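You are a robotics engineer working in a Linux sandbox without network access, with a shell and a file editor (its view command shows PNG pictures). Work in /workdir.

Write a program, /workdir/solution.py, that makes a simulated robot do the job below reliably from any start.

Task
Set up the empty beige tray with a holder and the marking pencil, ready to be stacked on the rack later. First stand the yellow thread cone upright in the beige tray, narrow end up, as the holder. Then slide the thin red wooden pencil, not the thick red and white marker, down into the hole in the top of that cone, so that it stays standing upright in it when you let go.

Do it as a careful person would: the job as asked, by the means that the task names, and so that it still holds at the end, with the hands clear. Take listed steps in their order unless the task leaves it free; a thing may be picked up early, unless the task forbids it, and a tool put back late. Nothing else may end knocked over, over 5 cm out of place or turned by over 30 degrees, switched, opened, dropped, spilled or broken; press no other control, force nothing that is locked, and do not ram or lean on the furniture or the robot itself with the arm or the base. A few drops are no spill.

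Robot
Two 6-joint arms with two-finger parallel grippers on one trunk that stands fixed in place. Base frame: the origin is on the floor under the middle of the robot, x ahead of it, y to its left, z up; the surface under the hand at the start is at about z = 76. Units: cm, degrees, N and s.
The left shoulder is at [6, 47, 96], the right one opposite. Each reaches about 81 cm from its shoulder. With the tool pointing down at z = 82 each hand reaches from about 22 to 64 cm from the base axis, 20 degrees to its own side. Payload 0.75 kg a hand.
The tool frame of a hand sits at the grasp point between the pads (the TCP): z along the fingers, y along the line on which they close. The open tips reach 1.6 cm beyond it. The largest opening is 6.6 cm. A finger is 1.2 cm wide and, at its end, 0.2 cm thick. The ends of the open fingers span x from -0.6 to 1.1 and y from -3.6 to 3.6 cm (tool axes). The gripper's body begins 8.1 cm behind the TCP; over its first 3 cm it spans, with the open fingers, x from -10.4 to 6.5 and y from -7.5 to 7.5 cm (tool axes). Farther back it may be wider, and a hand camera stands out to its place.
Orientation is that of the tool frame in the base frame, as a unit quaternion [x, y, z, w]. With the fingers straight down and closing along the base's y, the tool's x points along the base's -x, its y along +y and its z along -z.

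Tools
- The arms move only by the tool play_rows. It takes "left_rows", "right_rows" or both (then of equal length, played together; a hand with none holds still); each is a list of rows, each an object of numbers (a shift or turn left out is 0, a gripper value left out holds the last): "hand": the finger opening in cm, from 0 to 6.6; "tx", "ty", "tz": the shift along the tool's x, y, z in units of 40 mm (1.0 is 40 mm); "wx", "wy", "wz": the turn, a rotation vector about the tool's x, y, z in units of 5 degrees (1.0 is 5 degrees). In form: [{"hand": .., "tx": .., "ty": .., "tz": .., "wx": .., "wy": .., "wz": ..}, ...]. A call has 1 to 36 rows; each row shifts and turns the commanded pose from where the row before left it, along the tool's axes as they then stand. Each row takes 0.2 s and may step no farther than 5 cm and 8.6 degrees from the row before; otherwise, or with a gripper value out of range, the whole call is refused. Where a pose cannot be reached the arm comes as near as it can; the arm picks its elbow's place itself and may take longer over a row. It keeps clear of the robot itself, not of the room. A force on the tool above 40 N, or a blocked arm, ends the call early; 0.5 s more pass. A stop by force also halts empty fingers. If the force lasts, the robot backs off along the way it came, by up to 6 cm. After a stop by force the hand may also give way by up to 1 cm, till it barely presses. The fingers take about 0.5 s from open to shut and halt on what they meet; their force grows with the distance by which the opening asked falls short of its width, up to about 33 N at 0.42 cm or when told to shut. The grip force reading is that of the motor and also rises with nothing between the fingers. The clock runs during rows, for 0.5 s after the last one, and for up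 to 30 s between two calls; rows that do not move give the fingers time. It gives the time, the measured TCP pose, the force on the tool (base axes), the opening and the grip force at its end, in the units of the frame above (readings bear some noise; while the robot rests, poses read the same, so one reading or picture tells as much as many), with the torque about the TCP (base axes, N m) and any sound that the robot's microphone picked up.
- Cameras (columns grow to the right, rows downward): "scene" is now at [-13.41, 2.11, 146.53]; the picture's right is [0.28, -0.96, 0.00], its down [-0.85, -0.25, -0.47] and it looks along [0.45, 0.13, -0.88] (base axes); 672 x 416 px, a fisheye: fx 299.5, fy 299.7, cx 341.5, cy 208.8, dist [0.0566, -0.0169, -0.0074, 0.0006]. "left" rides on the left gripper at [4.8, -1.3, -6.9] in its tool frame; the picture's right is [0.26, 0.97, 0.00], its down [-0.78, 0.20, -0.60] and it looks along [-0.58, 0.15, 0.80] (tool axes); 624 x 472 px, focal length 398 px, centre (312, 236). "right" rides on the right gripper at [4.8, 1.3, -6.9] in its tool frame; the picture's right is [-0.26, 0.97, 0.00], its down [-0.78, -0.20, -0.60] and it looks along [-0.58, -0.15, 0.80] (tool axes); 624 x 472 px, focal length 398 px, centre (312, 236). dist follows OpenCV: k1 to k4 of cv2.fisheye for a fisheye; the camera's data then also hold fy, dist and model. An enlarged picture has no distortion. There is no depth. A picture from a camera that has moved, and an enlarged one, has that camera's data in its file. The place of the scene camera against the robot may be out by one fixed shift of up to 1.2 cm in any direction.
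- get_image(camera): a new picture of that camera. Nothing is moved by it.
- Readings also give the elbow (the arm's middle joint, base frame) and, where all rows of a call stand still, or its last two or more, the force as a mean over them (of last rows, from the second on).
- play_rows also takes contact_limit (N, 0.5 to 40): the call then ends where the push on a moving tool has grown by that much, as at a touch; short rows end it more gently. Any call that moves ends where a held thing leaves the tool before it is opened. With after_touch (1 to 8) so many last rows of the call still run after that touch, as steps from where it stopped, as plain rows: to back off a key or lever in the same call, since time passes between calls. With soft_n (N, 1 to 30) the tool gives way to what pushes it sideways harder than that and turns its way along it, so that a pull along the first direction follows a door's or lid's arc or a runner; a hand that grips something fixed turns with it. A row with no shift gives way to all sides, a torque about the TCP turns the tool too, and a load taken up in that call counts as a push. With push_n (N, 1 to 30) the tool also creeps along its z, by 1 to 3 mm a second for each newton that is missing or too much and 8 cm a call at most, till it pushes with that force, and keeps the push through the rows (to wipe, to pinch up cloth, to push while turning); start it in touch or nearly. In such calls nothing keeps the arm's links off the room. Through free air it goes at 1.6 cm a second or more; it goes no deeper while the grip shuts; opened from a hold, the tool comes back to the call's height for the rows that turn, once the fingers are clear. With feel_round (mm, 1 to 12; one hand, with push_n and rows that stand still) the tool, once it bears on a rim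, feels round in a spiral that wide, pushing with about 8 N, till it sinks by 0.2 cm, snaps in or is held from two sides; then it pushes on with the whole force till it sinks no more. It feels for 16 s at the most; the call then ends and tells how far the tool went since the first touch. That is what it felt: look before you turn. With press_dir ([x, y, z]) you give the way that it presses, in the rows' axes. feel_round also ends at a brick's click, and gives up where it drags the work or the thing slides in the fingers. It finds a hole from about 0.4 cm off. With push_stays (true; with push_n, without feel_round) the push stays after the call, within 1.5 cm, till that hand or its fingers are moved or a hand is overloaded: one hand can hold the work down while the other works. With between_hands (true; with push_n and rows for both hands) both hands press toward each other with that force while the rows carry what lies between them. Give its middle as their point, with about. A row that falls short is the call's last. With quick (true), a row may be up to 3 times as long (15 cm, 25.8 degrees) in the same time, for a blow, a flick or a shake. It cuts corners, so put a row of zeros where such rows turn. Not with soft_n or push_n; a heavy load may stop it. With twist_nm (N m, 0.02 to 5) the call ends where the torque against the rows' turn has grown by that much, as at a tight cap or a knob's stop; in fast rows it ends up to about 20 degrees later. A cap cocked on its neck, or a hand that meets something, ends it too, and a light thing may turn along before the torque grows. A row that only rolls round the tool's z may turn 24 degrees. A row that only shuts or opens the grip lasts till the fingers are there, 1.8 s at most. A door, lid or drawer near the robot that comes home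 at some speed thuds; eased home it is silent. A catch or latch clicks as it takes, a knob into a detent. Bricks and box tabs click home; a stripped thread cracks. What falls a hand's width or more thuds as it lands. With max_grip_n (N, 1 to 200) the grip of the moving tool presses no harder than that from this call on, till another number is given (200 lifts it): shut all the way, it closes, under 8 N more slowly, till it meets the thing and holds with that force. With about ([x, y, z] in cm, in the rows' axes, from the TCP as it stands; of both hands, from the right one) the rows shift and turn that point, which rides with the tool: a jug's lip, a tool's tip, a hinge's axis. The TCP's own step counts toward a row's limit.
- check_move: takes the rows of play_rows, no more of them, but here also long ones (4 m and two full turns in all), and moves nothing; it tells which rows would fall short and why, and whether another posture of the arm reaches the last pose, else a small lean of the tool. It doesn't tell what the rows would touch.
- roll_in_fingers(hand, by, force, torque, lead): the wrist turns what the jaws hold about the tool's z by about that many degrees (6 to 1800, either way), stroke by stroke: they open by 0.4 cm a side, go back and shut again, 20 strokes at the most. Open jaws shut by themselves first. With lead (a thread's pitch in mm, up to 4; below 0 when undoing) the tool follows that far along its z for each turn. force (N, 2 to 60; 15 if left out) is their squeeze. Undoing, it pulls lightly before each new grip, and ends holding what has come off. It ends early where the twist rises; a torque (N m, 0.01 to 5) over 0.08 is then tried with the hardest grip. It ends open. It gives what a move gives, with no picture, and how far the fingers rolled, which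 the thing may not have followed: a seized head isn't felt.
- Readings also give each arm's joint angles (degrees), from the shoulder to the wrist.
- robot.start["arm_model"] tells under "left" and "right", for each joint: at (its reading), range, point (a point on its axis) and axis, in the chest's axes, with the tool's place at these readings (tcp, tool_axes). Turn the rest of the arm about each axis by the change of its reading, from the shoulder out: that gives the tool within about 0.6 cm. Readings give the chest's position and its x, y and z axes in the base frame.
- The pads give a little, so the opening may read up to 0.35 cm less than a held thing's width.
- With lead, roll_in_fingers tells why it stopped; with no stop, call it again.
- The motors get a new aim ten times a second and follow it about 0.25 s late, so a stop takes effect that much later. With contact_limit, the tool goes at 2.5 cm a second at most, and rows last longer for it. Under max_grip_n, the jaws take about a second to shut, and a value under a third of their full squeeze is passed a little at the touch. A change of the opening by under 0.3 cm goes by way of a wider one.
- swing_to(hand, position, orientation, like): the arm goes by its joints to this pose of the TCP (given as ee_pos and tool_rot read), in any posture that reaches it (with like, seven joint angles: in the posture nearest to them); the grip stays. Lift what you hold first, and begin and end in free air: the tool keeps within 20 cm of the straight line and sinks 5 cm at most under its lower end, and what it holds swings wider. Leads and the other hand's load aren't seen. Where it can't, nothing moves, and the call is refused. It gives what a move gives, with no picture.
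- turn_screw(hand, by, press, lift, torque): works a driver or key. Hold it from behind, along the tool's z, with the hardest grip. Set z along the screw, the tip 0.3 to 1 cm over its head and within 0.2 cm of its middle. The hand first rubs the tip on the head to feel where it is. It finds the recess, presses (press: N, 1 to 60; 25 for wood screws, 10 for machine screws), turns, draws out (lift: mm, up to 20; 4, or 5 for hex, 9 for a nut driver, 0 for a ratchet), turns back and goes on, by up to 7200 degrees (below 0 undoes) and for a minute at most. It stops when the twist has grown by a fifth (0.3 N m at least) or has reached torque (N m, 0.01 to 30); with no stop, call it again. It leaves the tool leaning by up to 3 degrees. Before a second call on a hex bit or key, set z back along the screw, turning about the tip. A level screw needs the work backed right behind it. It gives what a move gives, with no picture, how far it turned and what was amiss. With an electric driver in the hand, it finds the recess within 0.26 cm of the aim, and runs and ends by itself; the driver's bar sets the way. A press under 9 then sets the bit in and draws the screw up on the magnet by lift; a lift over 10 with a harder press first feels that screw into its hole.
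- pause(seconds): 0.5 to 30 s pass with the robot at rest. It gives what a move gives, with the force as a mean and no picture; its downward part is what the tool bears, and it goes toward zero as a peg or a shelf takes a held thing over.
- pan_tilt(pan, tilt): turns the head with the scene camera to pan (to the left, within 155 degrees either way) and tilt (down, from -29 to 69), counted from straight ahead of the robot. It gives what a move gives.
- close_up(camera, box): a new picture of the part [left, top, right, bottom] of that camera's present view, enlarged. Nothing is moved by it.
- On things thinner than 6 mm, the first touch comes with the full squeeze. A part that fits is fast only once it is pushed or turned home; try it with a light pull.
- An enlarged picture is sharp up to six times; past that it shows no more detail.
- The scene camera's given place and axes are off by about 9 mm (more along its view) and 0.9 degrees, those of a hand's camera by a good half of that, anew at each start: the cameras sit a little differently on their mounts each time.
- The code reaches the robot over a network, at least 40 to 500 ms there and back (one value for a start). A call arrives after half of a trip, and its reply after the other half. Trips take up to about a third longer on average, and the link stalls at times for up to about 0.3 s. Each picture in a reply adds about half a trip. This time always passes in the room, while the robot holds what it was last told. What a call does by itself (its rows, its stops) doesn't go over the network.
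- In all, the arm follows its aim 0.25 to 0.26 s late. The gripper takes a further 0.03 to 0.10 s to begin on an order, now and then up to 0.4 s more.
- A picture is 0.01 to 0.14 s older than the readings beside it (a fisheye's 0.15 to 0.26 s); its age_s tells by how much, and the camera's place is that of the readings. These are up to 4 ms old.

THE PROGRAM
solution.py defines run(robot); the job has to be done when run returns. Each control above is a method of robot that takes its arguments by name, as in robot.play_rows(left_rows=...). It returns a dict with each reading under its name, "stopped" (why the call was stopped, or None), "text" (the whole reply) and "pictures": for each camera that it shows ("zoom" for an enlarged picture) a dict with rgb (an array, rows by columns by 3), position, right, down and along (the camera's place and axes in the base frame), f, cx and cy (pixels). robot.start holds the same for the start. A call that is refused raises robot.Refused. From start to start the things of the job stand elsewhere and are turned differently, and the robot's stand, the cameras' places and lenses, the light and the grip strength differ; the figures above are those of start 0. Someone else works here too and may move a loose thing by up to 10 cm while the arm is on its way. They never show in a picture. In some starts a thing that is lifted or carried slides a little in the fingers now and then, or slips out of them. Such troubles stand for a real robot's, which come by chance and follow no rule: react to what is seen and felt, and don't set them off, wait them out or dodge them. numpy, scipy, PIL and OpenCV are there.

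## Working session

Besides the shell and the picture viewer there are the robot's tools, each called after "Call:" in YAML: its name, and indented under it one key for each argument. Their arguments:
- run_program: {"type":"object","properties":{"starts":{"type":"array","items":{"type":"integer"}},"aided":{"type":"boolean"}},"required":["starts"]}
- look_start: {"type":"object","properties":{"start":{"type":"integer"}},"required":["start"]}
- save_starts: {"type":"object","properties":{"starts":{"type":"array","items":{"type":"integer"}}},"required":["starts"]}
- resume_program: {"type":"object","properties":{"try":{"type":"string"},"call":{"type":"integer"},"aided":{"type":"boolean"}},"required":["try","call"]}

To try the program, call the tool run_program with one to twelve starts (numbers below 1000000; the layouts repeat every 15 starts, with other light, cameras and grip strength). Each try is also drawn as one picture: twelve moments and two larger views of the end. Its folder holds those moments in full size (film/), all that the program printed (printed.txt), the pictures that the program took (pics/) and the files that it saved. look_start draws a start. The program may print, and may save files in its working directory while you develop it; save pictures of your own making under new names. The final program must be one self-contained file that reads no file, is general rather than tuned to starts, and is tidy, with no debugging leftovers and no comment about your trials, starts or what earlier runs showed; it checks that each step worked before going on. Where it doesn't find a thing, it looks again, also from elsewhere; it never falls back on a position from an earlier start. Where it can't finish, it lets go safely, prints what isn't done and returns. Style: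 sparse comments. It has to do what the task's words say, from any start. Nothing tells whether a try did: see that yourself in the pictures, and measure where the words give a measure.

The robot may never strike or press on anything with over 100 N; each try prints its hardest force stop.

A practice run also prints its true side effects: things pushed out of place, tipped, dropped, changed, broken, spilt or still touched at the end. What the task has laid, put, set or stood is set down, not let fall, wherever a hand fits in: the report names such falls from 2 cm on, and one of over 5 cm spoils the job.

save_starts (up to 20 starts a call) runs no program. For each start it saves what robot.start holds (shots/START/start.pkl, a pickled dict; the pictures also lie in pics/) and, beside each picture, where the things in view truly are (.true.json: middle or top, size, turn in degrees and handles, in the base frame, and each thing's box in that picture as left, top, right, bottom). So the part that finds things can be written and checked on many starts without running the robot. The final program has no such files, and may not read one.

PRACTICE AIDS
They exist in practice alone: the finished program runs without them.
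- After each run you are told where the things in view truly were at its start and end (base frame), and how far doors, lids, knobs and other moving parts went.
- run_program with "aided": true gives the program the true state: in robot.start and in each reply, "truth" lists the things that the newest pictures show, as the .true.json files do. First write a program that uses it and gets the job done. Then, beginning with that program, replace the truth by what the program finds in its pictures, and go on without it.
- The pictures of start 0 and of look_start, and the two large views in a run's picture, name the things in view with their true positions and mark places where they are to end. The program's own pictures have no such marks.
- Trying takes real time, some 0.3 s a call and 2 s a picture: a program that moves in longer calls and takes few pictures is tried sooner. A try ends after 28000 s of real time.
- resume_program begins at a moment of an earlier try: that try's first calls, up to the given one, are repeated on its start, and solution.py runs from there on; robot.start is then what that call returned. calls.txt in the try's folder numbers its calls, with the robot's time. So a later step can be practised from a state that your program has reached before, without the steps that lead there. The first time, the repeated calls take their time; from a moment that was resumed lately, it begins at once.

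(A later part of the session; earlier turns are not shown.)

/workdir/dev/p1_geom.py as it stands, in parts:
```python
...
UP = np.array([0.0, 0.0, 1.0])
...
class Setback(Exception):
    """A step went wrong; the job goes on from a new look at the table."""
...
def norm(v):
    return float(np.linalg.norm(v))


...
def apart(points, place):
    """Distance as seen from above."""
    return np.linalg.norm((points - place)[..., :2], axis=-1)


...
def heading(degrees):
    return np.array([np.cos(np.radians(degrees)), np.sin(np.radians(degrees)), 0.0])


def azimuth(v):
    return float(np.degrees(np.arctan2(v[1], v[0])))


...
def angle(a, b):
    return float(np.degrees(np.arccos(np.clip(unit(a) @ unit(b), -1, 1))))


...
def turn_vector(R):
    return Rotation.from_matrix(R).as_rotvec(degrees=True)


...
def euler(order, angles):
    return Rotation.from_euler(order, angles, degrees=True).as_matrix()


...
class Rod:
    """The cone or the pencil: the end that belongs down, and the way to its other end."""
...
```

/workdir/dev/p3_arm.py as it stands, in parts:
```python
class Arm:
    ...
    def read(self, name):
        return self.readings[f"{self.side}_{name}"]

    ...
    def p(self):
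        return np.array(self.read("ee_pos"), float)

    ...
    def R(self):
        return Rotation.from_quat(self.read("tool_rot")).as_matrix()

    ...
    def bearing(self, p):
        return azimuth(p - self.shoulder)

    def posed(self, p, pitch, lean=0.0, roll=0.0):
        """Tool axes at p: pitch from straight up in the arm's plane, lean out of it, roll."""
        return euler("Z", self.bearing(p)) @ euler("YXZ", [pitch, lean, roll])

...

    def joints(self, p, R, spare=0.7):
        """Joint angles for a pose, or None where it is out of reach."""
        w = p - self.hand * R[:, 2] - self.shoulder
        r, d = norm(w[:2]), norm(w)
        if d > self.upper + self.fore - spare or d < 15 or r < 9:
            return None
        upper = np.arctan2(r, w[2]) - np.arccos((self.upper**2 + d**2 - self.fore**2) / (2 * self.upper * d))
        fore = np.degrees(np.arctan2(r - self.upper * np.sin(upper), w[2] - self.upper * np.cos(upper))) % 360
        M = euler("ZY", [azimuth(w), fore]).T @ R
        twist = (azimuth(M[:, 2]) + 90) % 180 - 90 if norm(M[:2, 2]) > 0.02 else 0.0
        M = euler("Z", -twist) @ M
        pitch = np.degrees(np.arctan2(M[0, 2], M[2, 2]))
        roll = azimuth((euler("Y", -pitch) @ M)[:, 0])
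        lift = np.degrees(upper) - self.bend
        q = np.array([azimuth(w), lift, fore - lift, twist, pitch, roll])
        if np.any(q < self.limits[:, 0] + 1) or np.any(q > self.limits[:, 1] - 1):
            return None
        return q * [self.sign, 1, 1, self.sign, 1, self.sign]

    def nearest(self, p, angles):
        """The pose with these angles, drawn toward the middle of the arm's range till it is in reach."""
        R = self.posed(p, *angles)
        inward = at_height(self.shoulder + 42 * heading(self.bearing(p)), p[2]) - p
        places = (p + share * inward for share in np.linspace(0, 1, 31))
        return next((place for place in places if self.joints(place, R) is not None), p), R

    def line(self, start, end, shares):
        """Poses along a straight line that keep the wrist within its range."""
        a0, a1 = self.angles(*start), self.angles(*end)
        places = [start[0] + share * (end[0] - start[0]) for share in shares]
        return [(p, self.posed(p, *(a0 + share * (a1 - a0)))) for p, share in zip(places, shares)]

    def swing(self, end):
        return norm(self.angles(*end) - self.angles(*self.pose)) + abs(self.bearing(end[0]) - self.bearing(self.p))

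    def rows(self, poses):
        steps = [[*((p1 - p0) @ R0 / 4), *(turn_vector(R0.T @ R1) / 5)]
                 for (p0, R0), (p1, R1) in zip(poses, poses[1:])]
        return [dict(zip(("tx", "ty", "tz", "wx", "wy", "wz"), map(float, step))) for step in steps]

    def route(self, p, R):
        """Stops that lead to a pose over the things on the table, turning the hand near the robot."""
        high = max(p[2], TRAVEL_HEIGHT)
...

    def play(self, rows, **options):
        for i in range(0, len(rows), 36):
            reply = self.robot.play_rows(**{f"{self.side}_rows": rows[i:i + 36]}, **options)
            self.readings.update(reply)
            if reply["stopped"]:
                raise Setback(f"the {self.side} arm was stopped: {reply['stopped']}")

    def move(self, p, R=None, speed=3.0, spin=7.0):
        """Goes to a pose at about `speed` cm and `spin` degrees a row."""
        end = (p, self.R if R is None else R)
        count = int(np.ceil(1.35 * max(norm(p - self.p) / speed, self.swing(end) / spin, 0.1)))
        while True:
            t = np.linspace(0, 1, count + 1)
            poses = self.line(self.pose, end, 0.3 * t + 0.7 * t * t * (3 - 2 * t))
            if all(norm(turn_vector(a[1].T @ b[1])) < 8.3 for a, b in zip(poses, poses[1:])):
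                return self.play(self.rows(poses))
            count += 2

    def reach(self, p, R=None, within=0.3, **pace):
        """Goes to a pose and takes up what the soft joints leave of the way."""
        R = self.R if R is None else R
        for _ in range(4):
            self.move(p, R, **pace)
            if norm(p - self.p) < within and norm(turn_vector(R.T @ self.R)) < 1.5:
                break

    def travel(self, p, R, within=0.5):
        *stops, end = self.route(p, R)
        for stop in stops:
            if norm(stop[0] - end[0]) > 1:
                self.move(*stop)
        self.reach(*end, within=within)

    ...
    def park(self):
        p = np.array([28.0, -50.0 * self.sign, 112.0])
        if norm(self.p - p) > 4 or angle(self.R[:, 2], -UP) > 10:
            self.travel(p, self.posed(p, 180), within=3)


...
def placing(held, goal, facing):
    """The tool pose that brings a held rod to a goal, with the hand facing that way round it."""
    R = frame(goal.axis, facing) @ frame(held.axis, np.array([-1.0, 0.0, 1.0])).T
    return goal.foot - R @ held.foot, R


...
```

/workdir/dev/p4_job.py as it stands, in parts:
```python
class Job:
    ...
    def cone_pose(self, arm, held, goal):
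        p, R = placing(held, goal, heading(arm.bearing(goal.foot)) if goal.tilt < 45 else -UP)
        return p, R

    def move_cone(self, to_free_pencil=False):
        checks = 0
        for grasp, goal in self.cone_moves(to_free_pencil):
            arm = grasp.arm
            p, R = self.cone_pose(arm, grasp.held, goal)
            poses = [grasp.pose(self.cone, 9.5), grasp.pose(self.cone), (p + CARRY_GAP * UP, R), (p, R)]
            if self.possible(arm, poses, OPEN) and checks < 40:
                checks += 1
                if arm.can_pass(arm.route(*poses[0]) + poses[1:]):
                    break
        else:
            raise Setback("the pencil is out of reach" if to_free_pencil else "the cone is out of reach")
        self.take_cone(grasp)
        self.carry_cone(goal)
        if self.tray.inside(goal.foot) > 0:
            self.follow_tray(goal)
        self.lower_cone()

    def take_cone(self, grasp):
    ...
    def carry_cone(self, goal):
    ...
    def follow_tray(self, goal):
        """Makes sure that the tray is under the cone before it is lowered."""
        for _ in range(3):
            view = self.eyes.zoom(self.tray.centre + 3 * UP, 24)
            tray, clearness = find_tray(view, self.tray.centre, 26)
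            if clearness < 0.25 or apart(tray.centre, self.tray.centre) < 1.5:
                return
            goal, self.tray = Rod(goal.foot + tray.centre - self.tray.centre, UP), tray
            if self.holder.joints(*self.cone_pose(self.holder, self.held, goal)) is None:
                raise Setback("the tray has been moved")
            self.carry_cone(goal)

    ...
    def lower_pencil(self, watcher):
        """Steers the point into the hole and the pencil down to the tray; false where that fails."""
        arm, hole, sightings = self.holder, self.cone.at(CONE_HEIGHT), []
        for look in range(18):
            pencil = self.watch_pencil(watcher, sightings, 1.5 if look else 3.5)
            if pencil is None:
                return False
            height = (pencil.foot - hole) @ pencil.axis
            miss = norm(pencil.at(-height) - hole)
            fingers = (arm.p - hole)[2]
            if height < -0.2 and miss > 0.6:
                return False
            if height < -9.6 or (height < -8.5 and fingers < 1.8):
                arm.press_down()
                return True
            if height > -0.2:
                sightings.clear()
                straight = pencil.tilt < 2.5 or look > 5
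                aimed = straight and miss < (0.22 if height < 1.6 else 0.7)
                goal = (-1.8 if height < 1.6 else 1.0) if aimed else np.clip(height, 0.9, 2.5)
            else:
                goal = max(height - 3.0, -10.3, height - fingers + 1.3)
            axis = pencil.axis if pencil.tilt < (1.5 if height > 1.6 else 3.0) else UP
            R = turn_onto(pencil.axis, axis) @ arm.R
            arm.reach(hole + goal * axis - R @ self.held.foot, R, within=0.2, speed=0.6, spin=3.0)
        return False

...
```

```bash
cd /workdir; python3 - <<'E'
s=open('dev/p3_arm.py').read()
a=s.index('    def joints(self'); b=s.index('    def nearest(')
s=s[:a]+'''    def links(self, wrist):
        """The pitch of the upper arm and of the forearm for a place of the wrist."""
        r, z = apart(wrist, self.shoulder), wrist[2] - self.shoulder[2]
        d = np.hypot(r, z)
        upper = np.arctan2(r, z) - np.arccos(min(1.0, (self.upper**2 + d**2 - self.fore**2) / (2 * self.upper * d)))
        fore = np.arctan2(r - self.upper * np.sin(upper), z - self.upper * np.cos(upper))
        return np.degrees(upper), np.degrees(fore) % 360

    def joints(self, p, R):
        """Joint angles for a pose, or None where it is out of reach."""
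        wrist = p - self.hand * R[:, 2]
        out = wrist - self.shoulder
        if not 15 < norm(out) < self.upper + self.fore - 0.7 or norm(out[:2]) < 9:
            return None
        upper, fore = self.links(wrist)
        M = euler("ZY", [azimuth(out), fore]).T @ R
        twist = (azimuth(M[:, 2]) + 90) % 180 - 90 if norm(M[:2, 2]) > 0.02 else 0.0
        M = euler("Z", -twist) @ M
        pitch = np.degrees(np.arctan2(M[0, 2], M[2, 2]))
        roll = azimuth((euler("Y", -pitch) @ M)[:, 0])
        lift = upper - self.bend
        q = np.array([azimuth(out), lift, fore - lift, twist, pitch, roll])
        if np.any(q < self.limits[:, 0] + 1) or np.any(q > self.limits[:, 1] - 1):
            return None
        return np.insert(q * [self.sign, 1, 1, self.sign, 1, self.sign], 2, 0.0)

'''+s[b:]
a=s.index('    def line(self'); b=s.index('    def swing(')
s=s[:a]+'''    def line(self, start, end, shares):
        """Poses along a straight line; the lean fades where the wrist is straight, lest it flip over."""
        def kink(p, pitch):
            return pitch - self.links(p - self.hand * self.posed(p, pitch)[:, 2])[1] + 1e-9

        angles = np.array([self.angles(*start), self.angles(*end)])
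        kinks = np.array([kink(start[0], angles[0, 0]), kink(end[0], angles[1, 0])])
        poses = []
        for share in shares:
            weights = np.array([1 - share, share])
            p, (pitch, _, roll) = weights @ [start[0], end[0]], weights @ angles
            lean = weights * np.clip(2 * kink(p, pitch) / kinks - 1, 0, 1) @ angles[:, 1]
            poses.append((p, self.posed(p, pitch, lean, roll)))
        return poses

'''+s[b:]
a=s.index('    def play(self'); b=s.index('    def move(')
s=s[:a]+'''    def heed(self, reply):
        self.readings.update(reply)
        if reply["stopped"]:
            raise Setback(f"the {self.side} arm was stopped: {reply['stopped']}")

    def play(self, rows, **options):
        for i in range(0, len(rows), 36):
            self.heed(self.robot.play_rows(**{f"{self.side}_rows": rows[i:i + 36]}, **options))

'''+s[b:]
s=s.replace('''        for _ in range(4):
            self.move(p, R, **pace)
            if norm(p - self.p) < within and norm(turn_vector(R.T @ self.R)) < 1.5:
                break
''','''        for _ in range(3):
            self.move(p, R, **pace)
            if norm((p - self.p) * [1, 1, 0.5]) < within and norm(turn_vector(R.T @ self.R)) < 2:
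                break
''')
s=s.replace('''        if norm(self.p - p) > 4 or angle(self.R[:, 2], -UP) > 10:
            self.travel(p, self.posed(p, 180), within=3)
''','''        R = self.posed(p, 180)
        if norm(self.p - p) > 4 or angle(self.R[:, 2], -UP) > 10:
            self.travel(p, R, within=3)
        if abs(self.read("joint angles")[4]) > 90:
            self.heed(self.robot.swing_to(hand=self.side, position=p.tolist(), like=self.joints(p, R).tolist(),
                                          orientation=Rotation.from_matrix(R).as_quat().tolist()))
''')
open('dev/p3_arm.py','w').write(s)

s=open('dev/p4_job.py').read()
s=s.replace('''        self.take_cone(grasp)
        self.carry_cone(goal)
''','''        uncalibrated = self.eyes.shift.copy()
        self.take_cone(grasp)
        goal = Rod(goal.foot + self.eyes.shift - uncalibrated, goal.axis)
        self.carry_cone(goal)
''')
s=s.replace('''        p, R = placing(held, goal, heading(arm.bearing(goal.foot)) if goal.tilt < 45 else -UP)
        return p, R
''','''        return placing(held, goal, heading(arm.bearing(goal.foot)) if goal.tilt < 45 else -UP)
''')
s=s.replace('''                aimed = straight and miss < (0.22 if height < 1.6 else 0.7)
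                goal = (-1.8 if height < 1.6 else 1.0) if aimed else np.clip(height, 0.9, 2.5)
''','''                aimed = straight and miss < (0.27 if height < 1.9 else 0.7)
                goal = (-1.8 if height < 1.9 else 1.3) if aimed else np.clip(height, 1.1, 2.5)
''')
open('dev/p4_job.py','w').write(s)
E
./build; cat > lg <<'E'
#!/bin/bash
# lg RUN [from] [to] [all]
f=/workdir/runs/$1/log.txt; a=${2:-0}; b=${3:-9999}
if [ -n "$4" ]; then awk -v a=$a -v b=$b '$1+0>=a && $1+0<=b' $f; else awk -v a=$a -v b=$b '$1+0>=a && $1+0<=b' $f | grep -vE "^ *[0-9]+ +[0-9.]+ +> .*\]  *$"; fi | sed 's/  */ /g; s/\[ /[/g; s/ \]/]/g' | cut -c1-170
E
chmod +x lg
```

```text
1292 solution.py
```

Call:
run_program:
  starts: [0,1,2,5,12,14]
  aided: true

```text
start 0: the program ran to its end; ended at 159 s after 114 calls; force stops 0; side effects: none; picture: runs/009_start0/film.png
truly, at the start (base frame, cm): thread cone middle [47.5, -7.7, 81.8], turned -63.0 degrees; button tray middle [39.9, 9.8, 77.0], turned 114.0 degrees; pencil middle [51.4, -14.0, 76.4], turned -1.0 degrees; pocket piece middle [61.5, -3.0, 76.0]; lamp button middle [66.1, -24.5, 79.7], slid to -0.0 (shut 0.0, open 0.2); lamp gooseneck middle [72.8, -25.7, 92.3], turned to 0.2 degrees (shut 0.0, open -30.0); gooseneck lamp middle [64.5, -24.5, 77.7], turned 90.0 degrees; marker pen middle [42.5, -47.8, 76.9], turned 90.0 degrees; table drawer middle [47.7, 11.0, 66.2], slid to 0.0 (shut 0.0, open 22.0)
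truly, at the end (base frame, cm): thread cone middle [40.7, 9.5, 82.2], turned -52.0 degrees; button tray middle [39.9, 9.8, 77.0], turned 114.0 degrees; pencil middle [40.9, 9.5, 85.0], turned 129.0 degrees; marker pen middle [42.5, -47.8, 76.9], turned 90.0 degrees; thread cone middle [63.0, 44.0, 88.2], turned 90.0 degrees
truly, parts that move: lamp button slides from 0 (shut) to 2 (open) mm: -0 at the start, -0 to -0 on the way, -0 at the end; lamp gooseneck turns from 0 (shut) to -30 (open) degrees: 0.2 at the start, 0.2 to 0.2 on the way, 0.2 at the end; table drawer slides from 0 (shut) to 220 (open) mm: 0 at the start, 0 to 0 on the way, 0 at the end; presser foot lifter turns from 0 (shut) to 70 (open) degrees: -0 at the start, -0 to -0 on the way, -0 at the end
Done: the cone stands in the tray and the pencil stands in the cone.

start 1: the program ran to its end; ended at 441 s after 253 calls; force stops 0; side effects: lamp neck was changed; picture: runs/009_start1/film.png
truly, at the start (base frame, cm): thread cone middle [30.9, -13.5, 81.8], turned 169.0 degrees; button tray middle [30.2, 4.0, 77.0], turned 7.0 degrees; pencil middle [33.5, -24.2, 76.4], turned -167.0 degrees; lamp gooseneck middle [62.8, -40.7, 92.3], turned to 0.2 degrees (shut 0.0, open -30.0); thread cone middle [53.0, 29.0, 88.2], turned 90.0 degrees; lamp button middle [56.1, -39.5, 79.7], slid to -0.0 (shut 0.0, open 0.2); marker pen middle [32.5, -48.8, 76.9], turned 90.0 degrees; gooseneck lamp middle [54.5, -39.5, 77.7], turned 90.0 degrees; pattern weight middle [51.0, -55.0, 78.2], turned 90.0 degrees; flat screwdriver middle [58.8, 35.0, 77.2], turned 92.0 degrees; pocket piece middle [51.5, -18.0, 76.0]; full bobbin middle [65.3, 45.0, 76.8], turned 90.0 degrees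; empty bobbin middle [65.3, 41.8, 76.8], turned 90.0 degrees; presser foot lifter middle [75.7, -38.5, 87.8], turned to -0.0 degrees (shut 0.0, open 70.0); bobbin tray middle [67.0, 45.0, 76.8], turned 94.0 degrees; empty bobbin middle [68.7, 48.2, 76.8], turned 90.0 degrees
truly, at the end (base frame, cm): thread cone middle [29.8, 5.0, 82.2], turned -180.0 degrees; button tray middle [30.2, 4.0, 77.0], turned 7.0 degrees; pencil middle [33.5, -24.2, 76.4], turned -167.0 degrees; marker pen middle [32.5, -48.8, 76.9], turned 90.0 degrees; thread cone middle [53.0, 29.0, 88.2], turned 90.0 degrees; pattern weight middle [51.0, -55.0, 78.2], turned 90.0 degrees; lamp button middle [56.0, -39.5, 79.7], slid to -0.0 (shut 0.0, open 0.2)
truly, parts that move: lamp gooseneck turns from 0 (shut) to -30 (open) degrees: 0.2 at the start, 0.2 to 15 on the way, 15 at the end; lamp button slides from 0 (shut) to 2 (open) mm: -0 at the start, -0 to -0 on the way, -0 at the end; presser foot lifter turns from 0 (shut) to 70 (open) degrees: -0 at the start, -0 to -0 on the way, -0 at the end; lamp head turns from 0 (shut) to 40 (open) degrees: 0 at the start, 0 to 0 on the way, 0 at the end; needle bar slides from 0 (shut) to 31 (open) mm: 0 at the start, 0 to 0 on the way, 0 at the end; presser foot slides from -1 (shut) to 11 (open) mm: 0.1 at the start, 0.1 to 0.1 on the way, 0.1 at the end
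Setback: the pencil is not where the hand expected it
Setback: the pencil is not where the hand expected it
Setback: the pencil is not where the hand expected it
Setback: the pencil is out of reach
Setback: the pencil is not where the hand expected it
Setback: the pencil is not where the hand expected it
Setback: the pencil is not where the hand expected it
Setback: the pencil is not where the hand expected it
Setback: the pencil is not where the hand expected it
Setback: the pencil is not where the hand expected it
Setback: the pencil is not where the hand expected it
Setback: the pencil is not where the hand expected it
Setback: the pencil is not where the hand expected it
Setback: the pencil is not where the hand expected it
Setback: the pencil is not where the hand expected it
Not done:  the pencil does not stand in the cone.

start 2: the program ran to its end; ended at 452 s after 274 calls; force stops 0; side effects: none; picture: runs/009_start2/film.png
truly, at the start (base frame, cm): thread cone middle [34.8, -1.6, 81.8], turned 99.0 degrees; button tray middle [40.2, 10.8, 77.0], turned -177.0 degrees; pencil middle [33.2, -23.3, 76.4], turned -121.0 degrees; pocket piece middle [56.5, -18.0, 76.0]; test swatch middle [56.0, 13.0, 76.0]; marker pen middle [37.5, -45.7, 76.9], turned 90.0 degrees; pocket facing middle [56.5, -2.0, 76.0]; thread cone middle [58.0, 29.0, 88.2], turned 90.0 degrees; table drawer middle [42.7, -4.0, 66.2], slid to 0.0 (shut 0.0, open 22.0)
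truly, at the end (base frame, cm): thread cone middle [40.8, 10.8, 82.2], turned 113.0 degrees; button tray middle [40.2, 10.8, 77.0], turned -177.0 degrees; pencil middle [33.2, -23.3, 76.4], turned -121.0 degrees; marker pen middle [37.5, -45.7, 76.9], turned 90.0 degrees; thread cone middle [58.0, 29.0, 88.2], turned 90.0 degrees
truly, parts that move: table drawer slides from 0 (shut) to 220 (open) mm: 0 at the start, 0 to 0 on the way, 0 at the end; lamp gooseneck turns from 0 (shut) to -30 (open) degrees: 0.2 at the start, 0.2 to 0.2 on the way, 0.2 at the end; lamp button slides from 0 (shut) to 2 (open) mm: -0 at the start, -0 to -0 on the way, -0 at the end; presser foot lifter turns from 0 (shut) to 70 (open) degrees: -0 at the start, -0 to -0 on the way, -0 at the end; lamp head turns from 0 (shut) to 40 (open) degrees: 0 at the start, 0 to 0 on the way, 0 at the end; needle bar slides from 0 (shut) to 31 (open) mm: 0 at the start, 0 to 0 on the way, 0 at the end; presser foot slides from -1 (shut) to 11 (open) mm: 0.1 at the start, 0.1 to 0.1 on the way, 0.1 at the end
Setback: the cone is not where the hand expected it
Setback: the pencil is not where the hand expected it
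Setback: the pencil is not where the hand expected it
Setback: the pencil is not where the hand expected it
Setback: the pencil is not where the hand expected it
Setback: the pencil is not where the hand expected it
Setback: the pencil is not where the hand expected it
Setback: the pencil is not where the hand expected it
Setback: the pencil is not where the hand expected it
Setback: the pencil is not where the hand expected it
Setback: the pencil is not where the hand expected it
Setback: the pencil is not where the hand expected it
Setback: the pencil is not where the hand expected it
Setback: the pencil is not where the hand expected it
Setback: the pencil is not where the hand expected it
Not done:  the pencil does not stand in the cone.

start 5: the program ran to its end; ended at 395 s after 230 calls; force stops 3, the hardest at 40 N; side effects: lamp was pushed out of place; lamp neck was changed; picture: runs/009_start5/film.png
truly, at the start (base frame, cm): thread cone middle [26.5, -15.8, 81.8], turned 59.0 degrees; button tray middle [31.1, 4.0, 77.0], turned 76.0 degrees; pencil middle [23.0, -33.9, 76.4], turned 82.0 degrees; thread cone middle [53.0, 24.0, 88.2], turned 90.0 degrees; full bobbin middle [65.3, 40.0, 76.8], turned 90.0 degrees; empty bobbin middle [65.3, 36.8, 76.8], turned 90.0 degrees; bobbin tray middle [67.0, 40.0, 76.8], turned 94.0 degrees; empty bobbin middle [68.7, 43.2, 76.8], turned 90.0 degrees; full bobbin middle [68.7, 40.0, 76.8], turned 90.0 degrees; full bobbin middle [68.7, 36.8, 76.8], turned 90.0 degrees
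truly, at the end (base frame, cm): thread cone middle [30.4, 4.0, 82.2], turned 70.0 degrees; button tray middle [31.1, 4.0, 77.0], turned 76.0 degrees; pencil middle [23.0, -33.9, 76.4], turned 82.0 degrees; marker pen middle [32.5, -52.8, 76.9], turned 90.0 degrees; pattern weight middle [51.0, -60.0, 78.2], turned 90.0 degrees; thread cone middle [53.0, 24.0, 88.2], turned 90.0 degrees; lamp gooseneck middle [62.8, -36.8, 89.1], turned to 15.0 degrees (shut 0.0, open -30.0)
truly, parts that move: lamp gooseneck turns from 0 (shut) to -30 (open) degrees: 0.2 at the start, 0.2 to 15 on the way, 15 at the end; lamp button slides from 0 (shut) to 2 (open) mm: -0 at the start, -0 to -0 on the way, -0 at the end; presser foot lifter turns from 0 (shut) to 70 (open) degrees: -0 at the start, -0 to 0.2 on the way, -0 at the end; lamp head turns from 0 (shut) to 40 (open) degrees: 0 at the start, 0 to 1.4 on the way, 1.4 at the end; needle bar slides from 0 (shut) to 31 (open) mm: 0 at the start, 0 to 0 on the way, 0 at the end; presser foot slides from -1 (shut) to 11 (open) mm: 0.1 at the start, 0.1 to 0.1 on the way, 0.1 at the end
Setback: the cone has been moved
Setback: the pencil is not where the hand expected it
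Setback: the pencil is not where the hand expected it
Setback: the pencil is not where the hand expected it
Setback: the pencil is not where the hand expected it
Setback: the right arm was stopped: stopped in row 6 (right hand): the force on the tool passed its limit at 40 N (the readings are from after the stop); the commanded pose is now the measured one
Setback: the pencil is not where the hand expected it
Setback: the pencil is not where the hand expected it
Setback: the pencil is not where the hand expected it
Setback: the pencil is out of reach
Setback: the right arm was stopped: stopped in row 2 (right hand): the force on the tool passed its limit at 40 N (the readings are from after the stop); the commanded pose is now the measured one
Setback: the pencil is out of reach
Setback: the pencil is out of reach
Setback: the pencil is not where the hand expected it
Setback: the pencil is not where the hand expected it
Not done:  the pencil does not stand in the cone.

start 12: the program ran to its end; ended at 414 s after 257 calls; force stops 0; side effects: none; picture: runs/009_start12/film.png
truly, at the start (base frame, cm): thread cone middle [48.2, -38.3, 81.8], turned -4.0 degrees; button tray middle [34.3, -7.7, 77.0], turned 160.0 degrees; pencil middle [33.1, -33.6, 76.4], turned -63.0 degrees; thread cone middle [58.0, 29.0, 88.2], turned 90.0 degrees; marker pen middle [37.5, -65.1, 76.9], turned 90.0 degrees; lamp gooseneck middle [67.8, -40.7, 92.3], turned to 0.2 degrees (shut 0.0, open -30.0); pattern weight middle [56.0, -55.0, 78.2], turned 90.0 degrees; lamp button middle [61.1, -39.5, 79.7], slid to -0.0 (shut 0.0, open 0.2); gooseneck lamp middle [59.5, -39.5, 77.7], turned 90.0 degrees; flat screwdriver middle [63.8, 35.0, 77.2], turned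 92.0 degrees; full bobbin middle [70.3, 45.0, 76.8], turned 90.0 degrees; empty bobbin middle [70.3, 41.8, 76.8], turned 90.0 degrees; pattern weight middle [58.0, -67.0, 78.2], turned 90.0 degrees
truly, at the end (base frame, cm): thread cone middle [34.6, -6.5, 82.2], turned 32.0 degrees; button tray middle [34.3, -7.7, 77.0], turned 160.0 degrees; pencil middle [33.1, -33.6, 76.4], turned -63.0 degrees; marker pen middle [37.5, -65.1, 76.9], turned 90.0 degrees; thread cone middle [58.0, 29.0, 88.2], turned 90.0 degrees; pattern weight middle [56.0, -55.0, 78.2], turned 90.0 degrees
truly, parts that move: lamp gooseneck turns from 0 (shut) to -30 (open) degrees: 0.2 at the start, 0.2 to 0.2 on the way, 0.2 at the end; lamp button slides from 0 (shut) to 2 (open) mm: -0 at the start, -0 to -0 on the way, -0 at the end; presser foot lifter turns from 0 (shut) to 70 (open) degrees: -0 at the start, -0 to -0 on the way, -0 at the end; table drawer slides from 0 (shut) to 220 (open) mm: 0 at the start, 0 to 0 on the way, 0 at the end; needle bar slides from 0 (shut) to 31 (open) mm: 0 at the start, 0 to 0 on the way, 0 at the end; presser foot slides from -1 (shut) to 11 (open) mm: 0.1 at the start, 0.1 to 0.1 on the way, 0.1 at the end; lamp head turns from 0 (shut) to 40 (open) degrees: 0 at the start, 0 to 0 on the way, 0 at the end
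Setback: the cone has been moved
Setback: the cone has slid in the fingers
Setback: the cone has slid in the fingers
Setback: the pencil is not where the hand expected it
Setback: the pencil is not where the hand expected it
Setback: the pencil is not where the hand expected it
Setback: the pencil is not where the hand expected it
Setback: the pencil is not where the hand expected it
Setback: the pencil is not where the hand expected it
Setback: the pencil is not where the hand expected it
Setback: the pencil is not where the hand expected it
Setback: the pencil is out of reach
Setback: the pencil is out of reach
Setback: the pencil is out of reach
Setback: the pencil is not where the hand expected it
Setback: the pencil is not where the hand expected it
Not done:  the pencil does not stand in the cone.

start 14: the program ran to its end; ended at 230 s after 153 calls; force stops 0; side effects: none; picture: runs/009_start14/film.png
truly, at the start (base frame, cm): thread cone middle [41.7, -8.1, 81.8], turned -70.0 degrees; button tray middle [36.1, 14.5, 77.0], turned -168.0 degrees; pencil middle [45.3, -21.1, 76.4], turned -61.0 degrees; pocket piece middle [56.5, -8.0, 76.0]; lamp gooseneck middle [67.8, -30.7, 92.3], turned to 0.2 degrees (shut 0.0, open -30.0); lamp button middle [61.1, -29.5, 79.7], slid to -0.0 (shut 0.0, open 0.2); pocket facing middle [56.5, 8.0, 76.0]; gooseneck lamp middle [59.5, -29.5, 77.7], turned 90.0 degrees; table drawer middle [42.7, 6.0, 66.2], slid to 0.0 (shut 0.0, open 22.0); marker pen middle [37.5, -46.8, 76.9], turned 90.0 degrees; test swatch middle [56.0, 23.0, 76.0]
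truly, at the end (base frame, cm): thread cone middle [35.8, 14.5, 82.2], turned -55.0 degrees; button tray middle [36.1, 14.5, 77.0], turned -168.0 degrees; pencil middle [35.9, 14.6, 85.0], turned -165.0 degrees; marker pen middle [37.5, -46.8, 76.9], turned 90.0 degrees; thread cone middle [58.0, 39.0, 88.2], turned 90.0 degrees
truly, parts that move: lamp gooseneck turns from 0 (shut) to -30 (open) degrees: 0.2 at the start, 0.2 to 0.2 on the way, 0.2 at the end; lamp button slides from 0 (shut) to 2 (open) mm: -0 at the start, -0 to -0 on the way, -0 at the end; table drawer slides from 0 (shut) to 220 (open) mm: 0 at the start, 0 to 0 on the way, 0 at the end; presser foot lifter turns from 0 (shut) to 70 (open) degrees: -0 at the start, -0 to -0 on the way, -0 at the end
Setback: the pencil is not where the hand expected it
Done: the cone stands in the tray and the pencil stands in the cone.
```

```bash
cd /workdir; ./lg 009_start1 45 125 | grep -v "T thread"; echo; ./lg 009_start2 60 110 | grep -v "T thread"
```

```text
 47 60.6 find_cone -> Rod([30.45 4.52 76.27],[0. 0. 1.],tilt 0.0)
 48 60.6 find_tray -> (Tray([30.3 3.3 76.],6),0.57)
 49 60.6 holds_pencil -> False
 51 60.6 lying_pencil -> (Rod([73.55 -51.45 76.4],[-0.89 0.46 0.],tilt 90.0),14.30)
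 51 60.6 plan_pencil(Rod([30.45 4.52 76.27],[0. 0. 1.],tilt 0.0))
 52 60.6 plan_pencil -> Grasp(right,h8.6,side[0.08 0.15 -0.98],p90,f180,roll27)
 52 60.6 take_pencil(Grasp(right,h8.6,side[0.08 0.15 -0.98],p90,f180,roll27))
 55 70.3 lying_pencil -> (None,0.00)
 55 70.3 PRINT Setback: the pencil is not where the hand expected it
 55 70.3 let_go()
 56 73.4 survey()
 60 78.4 find_cone -> Rod([30.44 4.5 76.27],[0. 0. 1.],tilt 0.0)
 61 78.4 find_tray -> (Tray([30.3 3.3 76.],6),0.57)
 62 78.4 holds_pencil -> False
 64 78.4 lying_pencil -> (Rod([72.17 -50.77 76.4],[-0.88 0.47 0.],tilt 90.0),14.30)
 64 78.4 plan_pencil(Rod([30.44 4.5 76.27],[0. 0. 1.],tilt 0.0))
 65 78.4 plan_pencil -> Grasp(right,h5.5,side[0.08 0.15 -0.98],p90,f0,roll-153)
 65 78.4 take_pencil(Grasp(right,h5.5,side[0.08 0.15 -0.98],p90,f0,roll-153))
 69 93.6 lying_pencil -> (None,0.00)
 69 93.6 PRINT Setback: the pencil is not where the hand expected it
 69 93.6 let_go()
 70 96.8 survey()
 75 108.2 find_cone -> Rod([30.44 4.51 76.27],[0. 0. 1.],tilt 0.0)
 76 108.2 find_tray -> (Tray([30.3 3.3 76.],6),0.57)
 77 108.2 holds_pencil -> False
 79 108.2 lying_pencil -> (Rod([78.79 -53.15 76.4],[-0.92 0.39 0.],tilt 90.0),14.30)
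 79 108.2 plan_pencil(Rod([30.44 4.51 76.27],[0. 0. 1.],tilt 0.0))
 80 108.2 plan_pencil -> Grasp(right,h13.2,side[0.07 0.16 -0.98],p90,f0,roll-158)
 80 108.2 take_pencil(Grasp(right,h13.2,side[0.07 0.16 -0.98],p90,f0,roll-158))
 84 123.2 lying_pencil -> (None,0.00)
 84 123.2 PRINT Setback: the pencil is not where the hand expected it
 84 123.2 let_go()
 85 126.5 survey()
 90 138.0 find_cone -> Rod([30.44 4.5 76.27],[0. 0. 1.],tilt 0.0)
 91 138.0 find_tray -> (Tray([30.3 3.3 76.],6),0.57)
 92 138.0 holds_pencil -> False
 94 138.0 lying_pencil -> (Rod([94.52 -57.76 76.4],[-0.97 0.26 0.],tilt 90.0),14.30)
 94 138.0 plan_pencil(Rod([30.44 4.5 76.27],[0. 0. 1.],tilt 0.0))
 94 138.0 PRINT Setback: the pencil is out of reach
 94 138.0 let_go()
 94 138.0 survey()
 96 138.0 find_cone -> Rod([30.44 4.51 76.27],[0. 0. 1.],tilt 0.0)
 97 138.0 find_tray -> (Tray([30.3 3.3 76.],6),0.57)
 98 138.0 holds_pencil -> False
100 138.0 lying_pencil -> (Rod([76.55 -52.41 76.4],[-0.91 0.42 0.],tilt 90.0),14.30)
100 138.0 plan_pencil(Rod([30.44 4.51 76.27],[0. 0. 1.],tilt 0.0))
101 138.0 plan_pencil -> Grasp(right,h15.2,side[0.14 0.31 -0.94],p75,f0,roll-159)
101 138.0 take_pencil(Grasp(right,h15.2,side[0.14 0.31 -0.94],p75,f0,roll-159))
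105 158.0 lying_pencil -> (None,0.00)
105 158.0 PRINT Setback: the pencil is not where the hand expected it
105 158.0 let_go()
106 161.0 survey()
111 172.7 find_cone -> Rod([30.44 4.51 76.27],[0. 0. 1.],tilt 0.0)
112 172.7 find_tray -> (Tray([30.3 3.3 76.],6),0.57)
113 172.7 holds_pencil -> False
115 172.7 lying_pencil -> (Rod([73.68 -51.5 76.4],[-0.89 0.46 0.],tilt 90.0),14.30)
115 172.7 plan_pencil(Rod([30.44 4.51 76.27],[0. 0. 1.],tilt 0.0))
116 172.7 plan_pencil -> Grasp(right,h8.6,side[0.08 0.15 -0.98],p90,f180,roll27)
116 172.7 take_pencil(Grasp(right,h8.6,side[0.08 0.15 -0.98],p90,f180,roll27))
119 181.6 lying_pencil -> (None,0.00)
119 181.6 PRINT Setback: the pencil is not where the hand expected it
119 181.6 let_go()
120 184.7 survey()
125 190.5 find_cone -> Rod([30.43 4.51 76.27],[0. 0. 1.],tilt 0.0)

 63 106.5 find_cone -> Rod([41.55 10.39 76.23],[0. 0. 1.],tilt 0.0)
 64 106.5 find_tray -> (Tray([40.4 10.4 76.],3),0.75)
 65 106.5 holds_pencil -> False
 67 106.5 lying_pencil -> (Rod([76.4 -50.96 76.4],[-0.88 0.48 0.],tilt 90.0),14.30)
 67 106.5 plan_pencil(Rod([41.55 10.39 76.23],[0. 0. 1.],tilt 0.0))
 68 106.5 plan_pencil -> Grasp(right,h8.6,side[0.16 0.3 -0.94],p90,f180,roll30)
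 68 106.5 take_pencil(Grasp(right,h8.6,side[0.16 0.3 -0.94],p90,f180,roll30))
 72 120.9 lying_pencil -> (None,0.00)
 72 120.9 PRINT Setback: the pencil is not where the hand expected it
 72 120.9 let_go()
 73 124.4 survey()
 78 131.7 find_cone -> Rod([41.55 10.39 76.23],[0. 0. 1.],tilt 0.0)
 79 131.7 find_tray -> (Tray([40.4 10.4 76.],3),0.76)
 80 131.7 holds_pencil -> False
 82 131.7 lying_pencil -> (Rod([75.93 -50.71 76.4],[-0.88 0.48 0.],tilt 90.0),14.30)
 82 131.7 plan_pencil(Rod([41.55 10.39 76.23],[0. 0. 1.],tilt 0.0))
 83 131.7 plan_pencil -> Grasp(right,h8.6,side[0.16 0.3 -0.94],p90,f180,roll30)
 83 131.7 take_pencil(Grasp(right,h8.6,side[0.16 0.3 -0.94],p90,f180,roll30))
 87 144.9 lying_pencil -> (None,0.00)
 87 144.9 PRINT Setback: the pencil is not where the hand expected it
 87 144.9 let_go()
 88 148.4 survey()
 93 155.5 find_cone -> Rod([41.55 10.39 76.23],[0. 0. 1.],tilt 0.0)
 94 155.5 find_tray -> (Tray([40.4 10.4 76.],3),0.76)
 95 155.5 holds_pencil -> False
 97 155.5 lying_pencil -> (Rod([76.03 -50.77 76.4],[-0.88 0.48 0.],tilt 90.0),14.30)
 97 155.5 plan_pencil(Rod([41.55 10.39 76.23],[0. 0. 1.],tilt 0.0))
 98 155.5 plan_pencil -> Grasp(right,h8.6,side[0.16 0.3 -0.94],p90,f180,roll30)
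 98 155.5 take_pencil(Grasp(right,h8.6,side[0.16 0.3 -0.94],p90,f180,roll30))
102 168.4 lying_pencil -> (None,0.00)
102 168.4 PRINT Setback: the pencil is not where the hand expected it
102 168.4 let_go()
103 172.0 survey()
108 179.2 find_cone -> Rod([41.55 10.39 76.23],[0. 0. 1.],tilt 0.0)
109 179.2 find_tray -> (Tray([40.4 10.1 76.],3),0.76)
110 179.2 holds_pencil -> False
```

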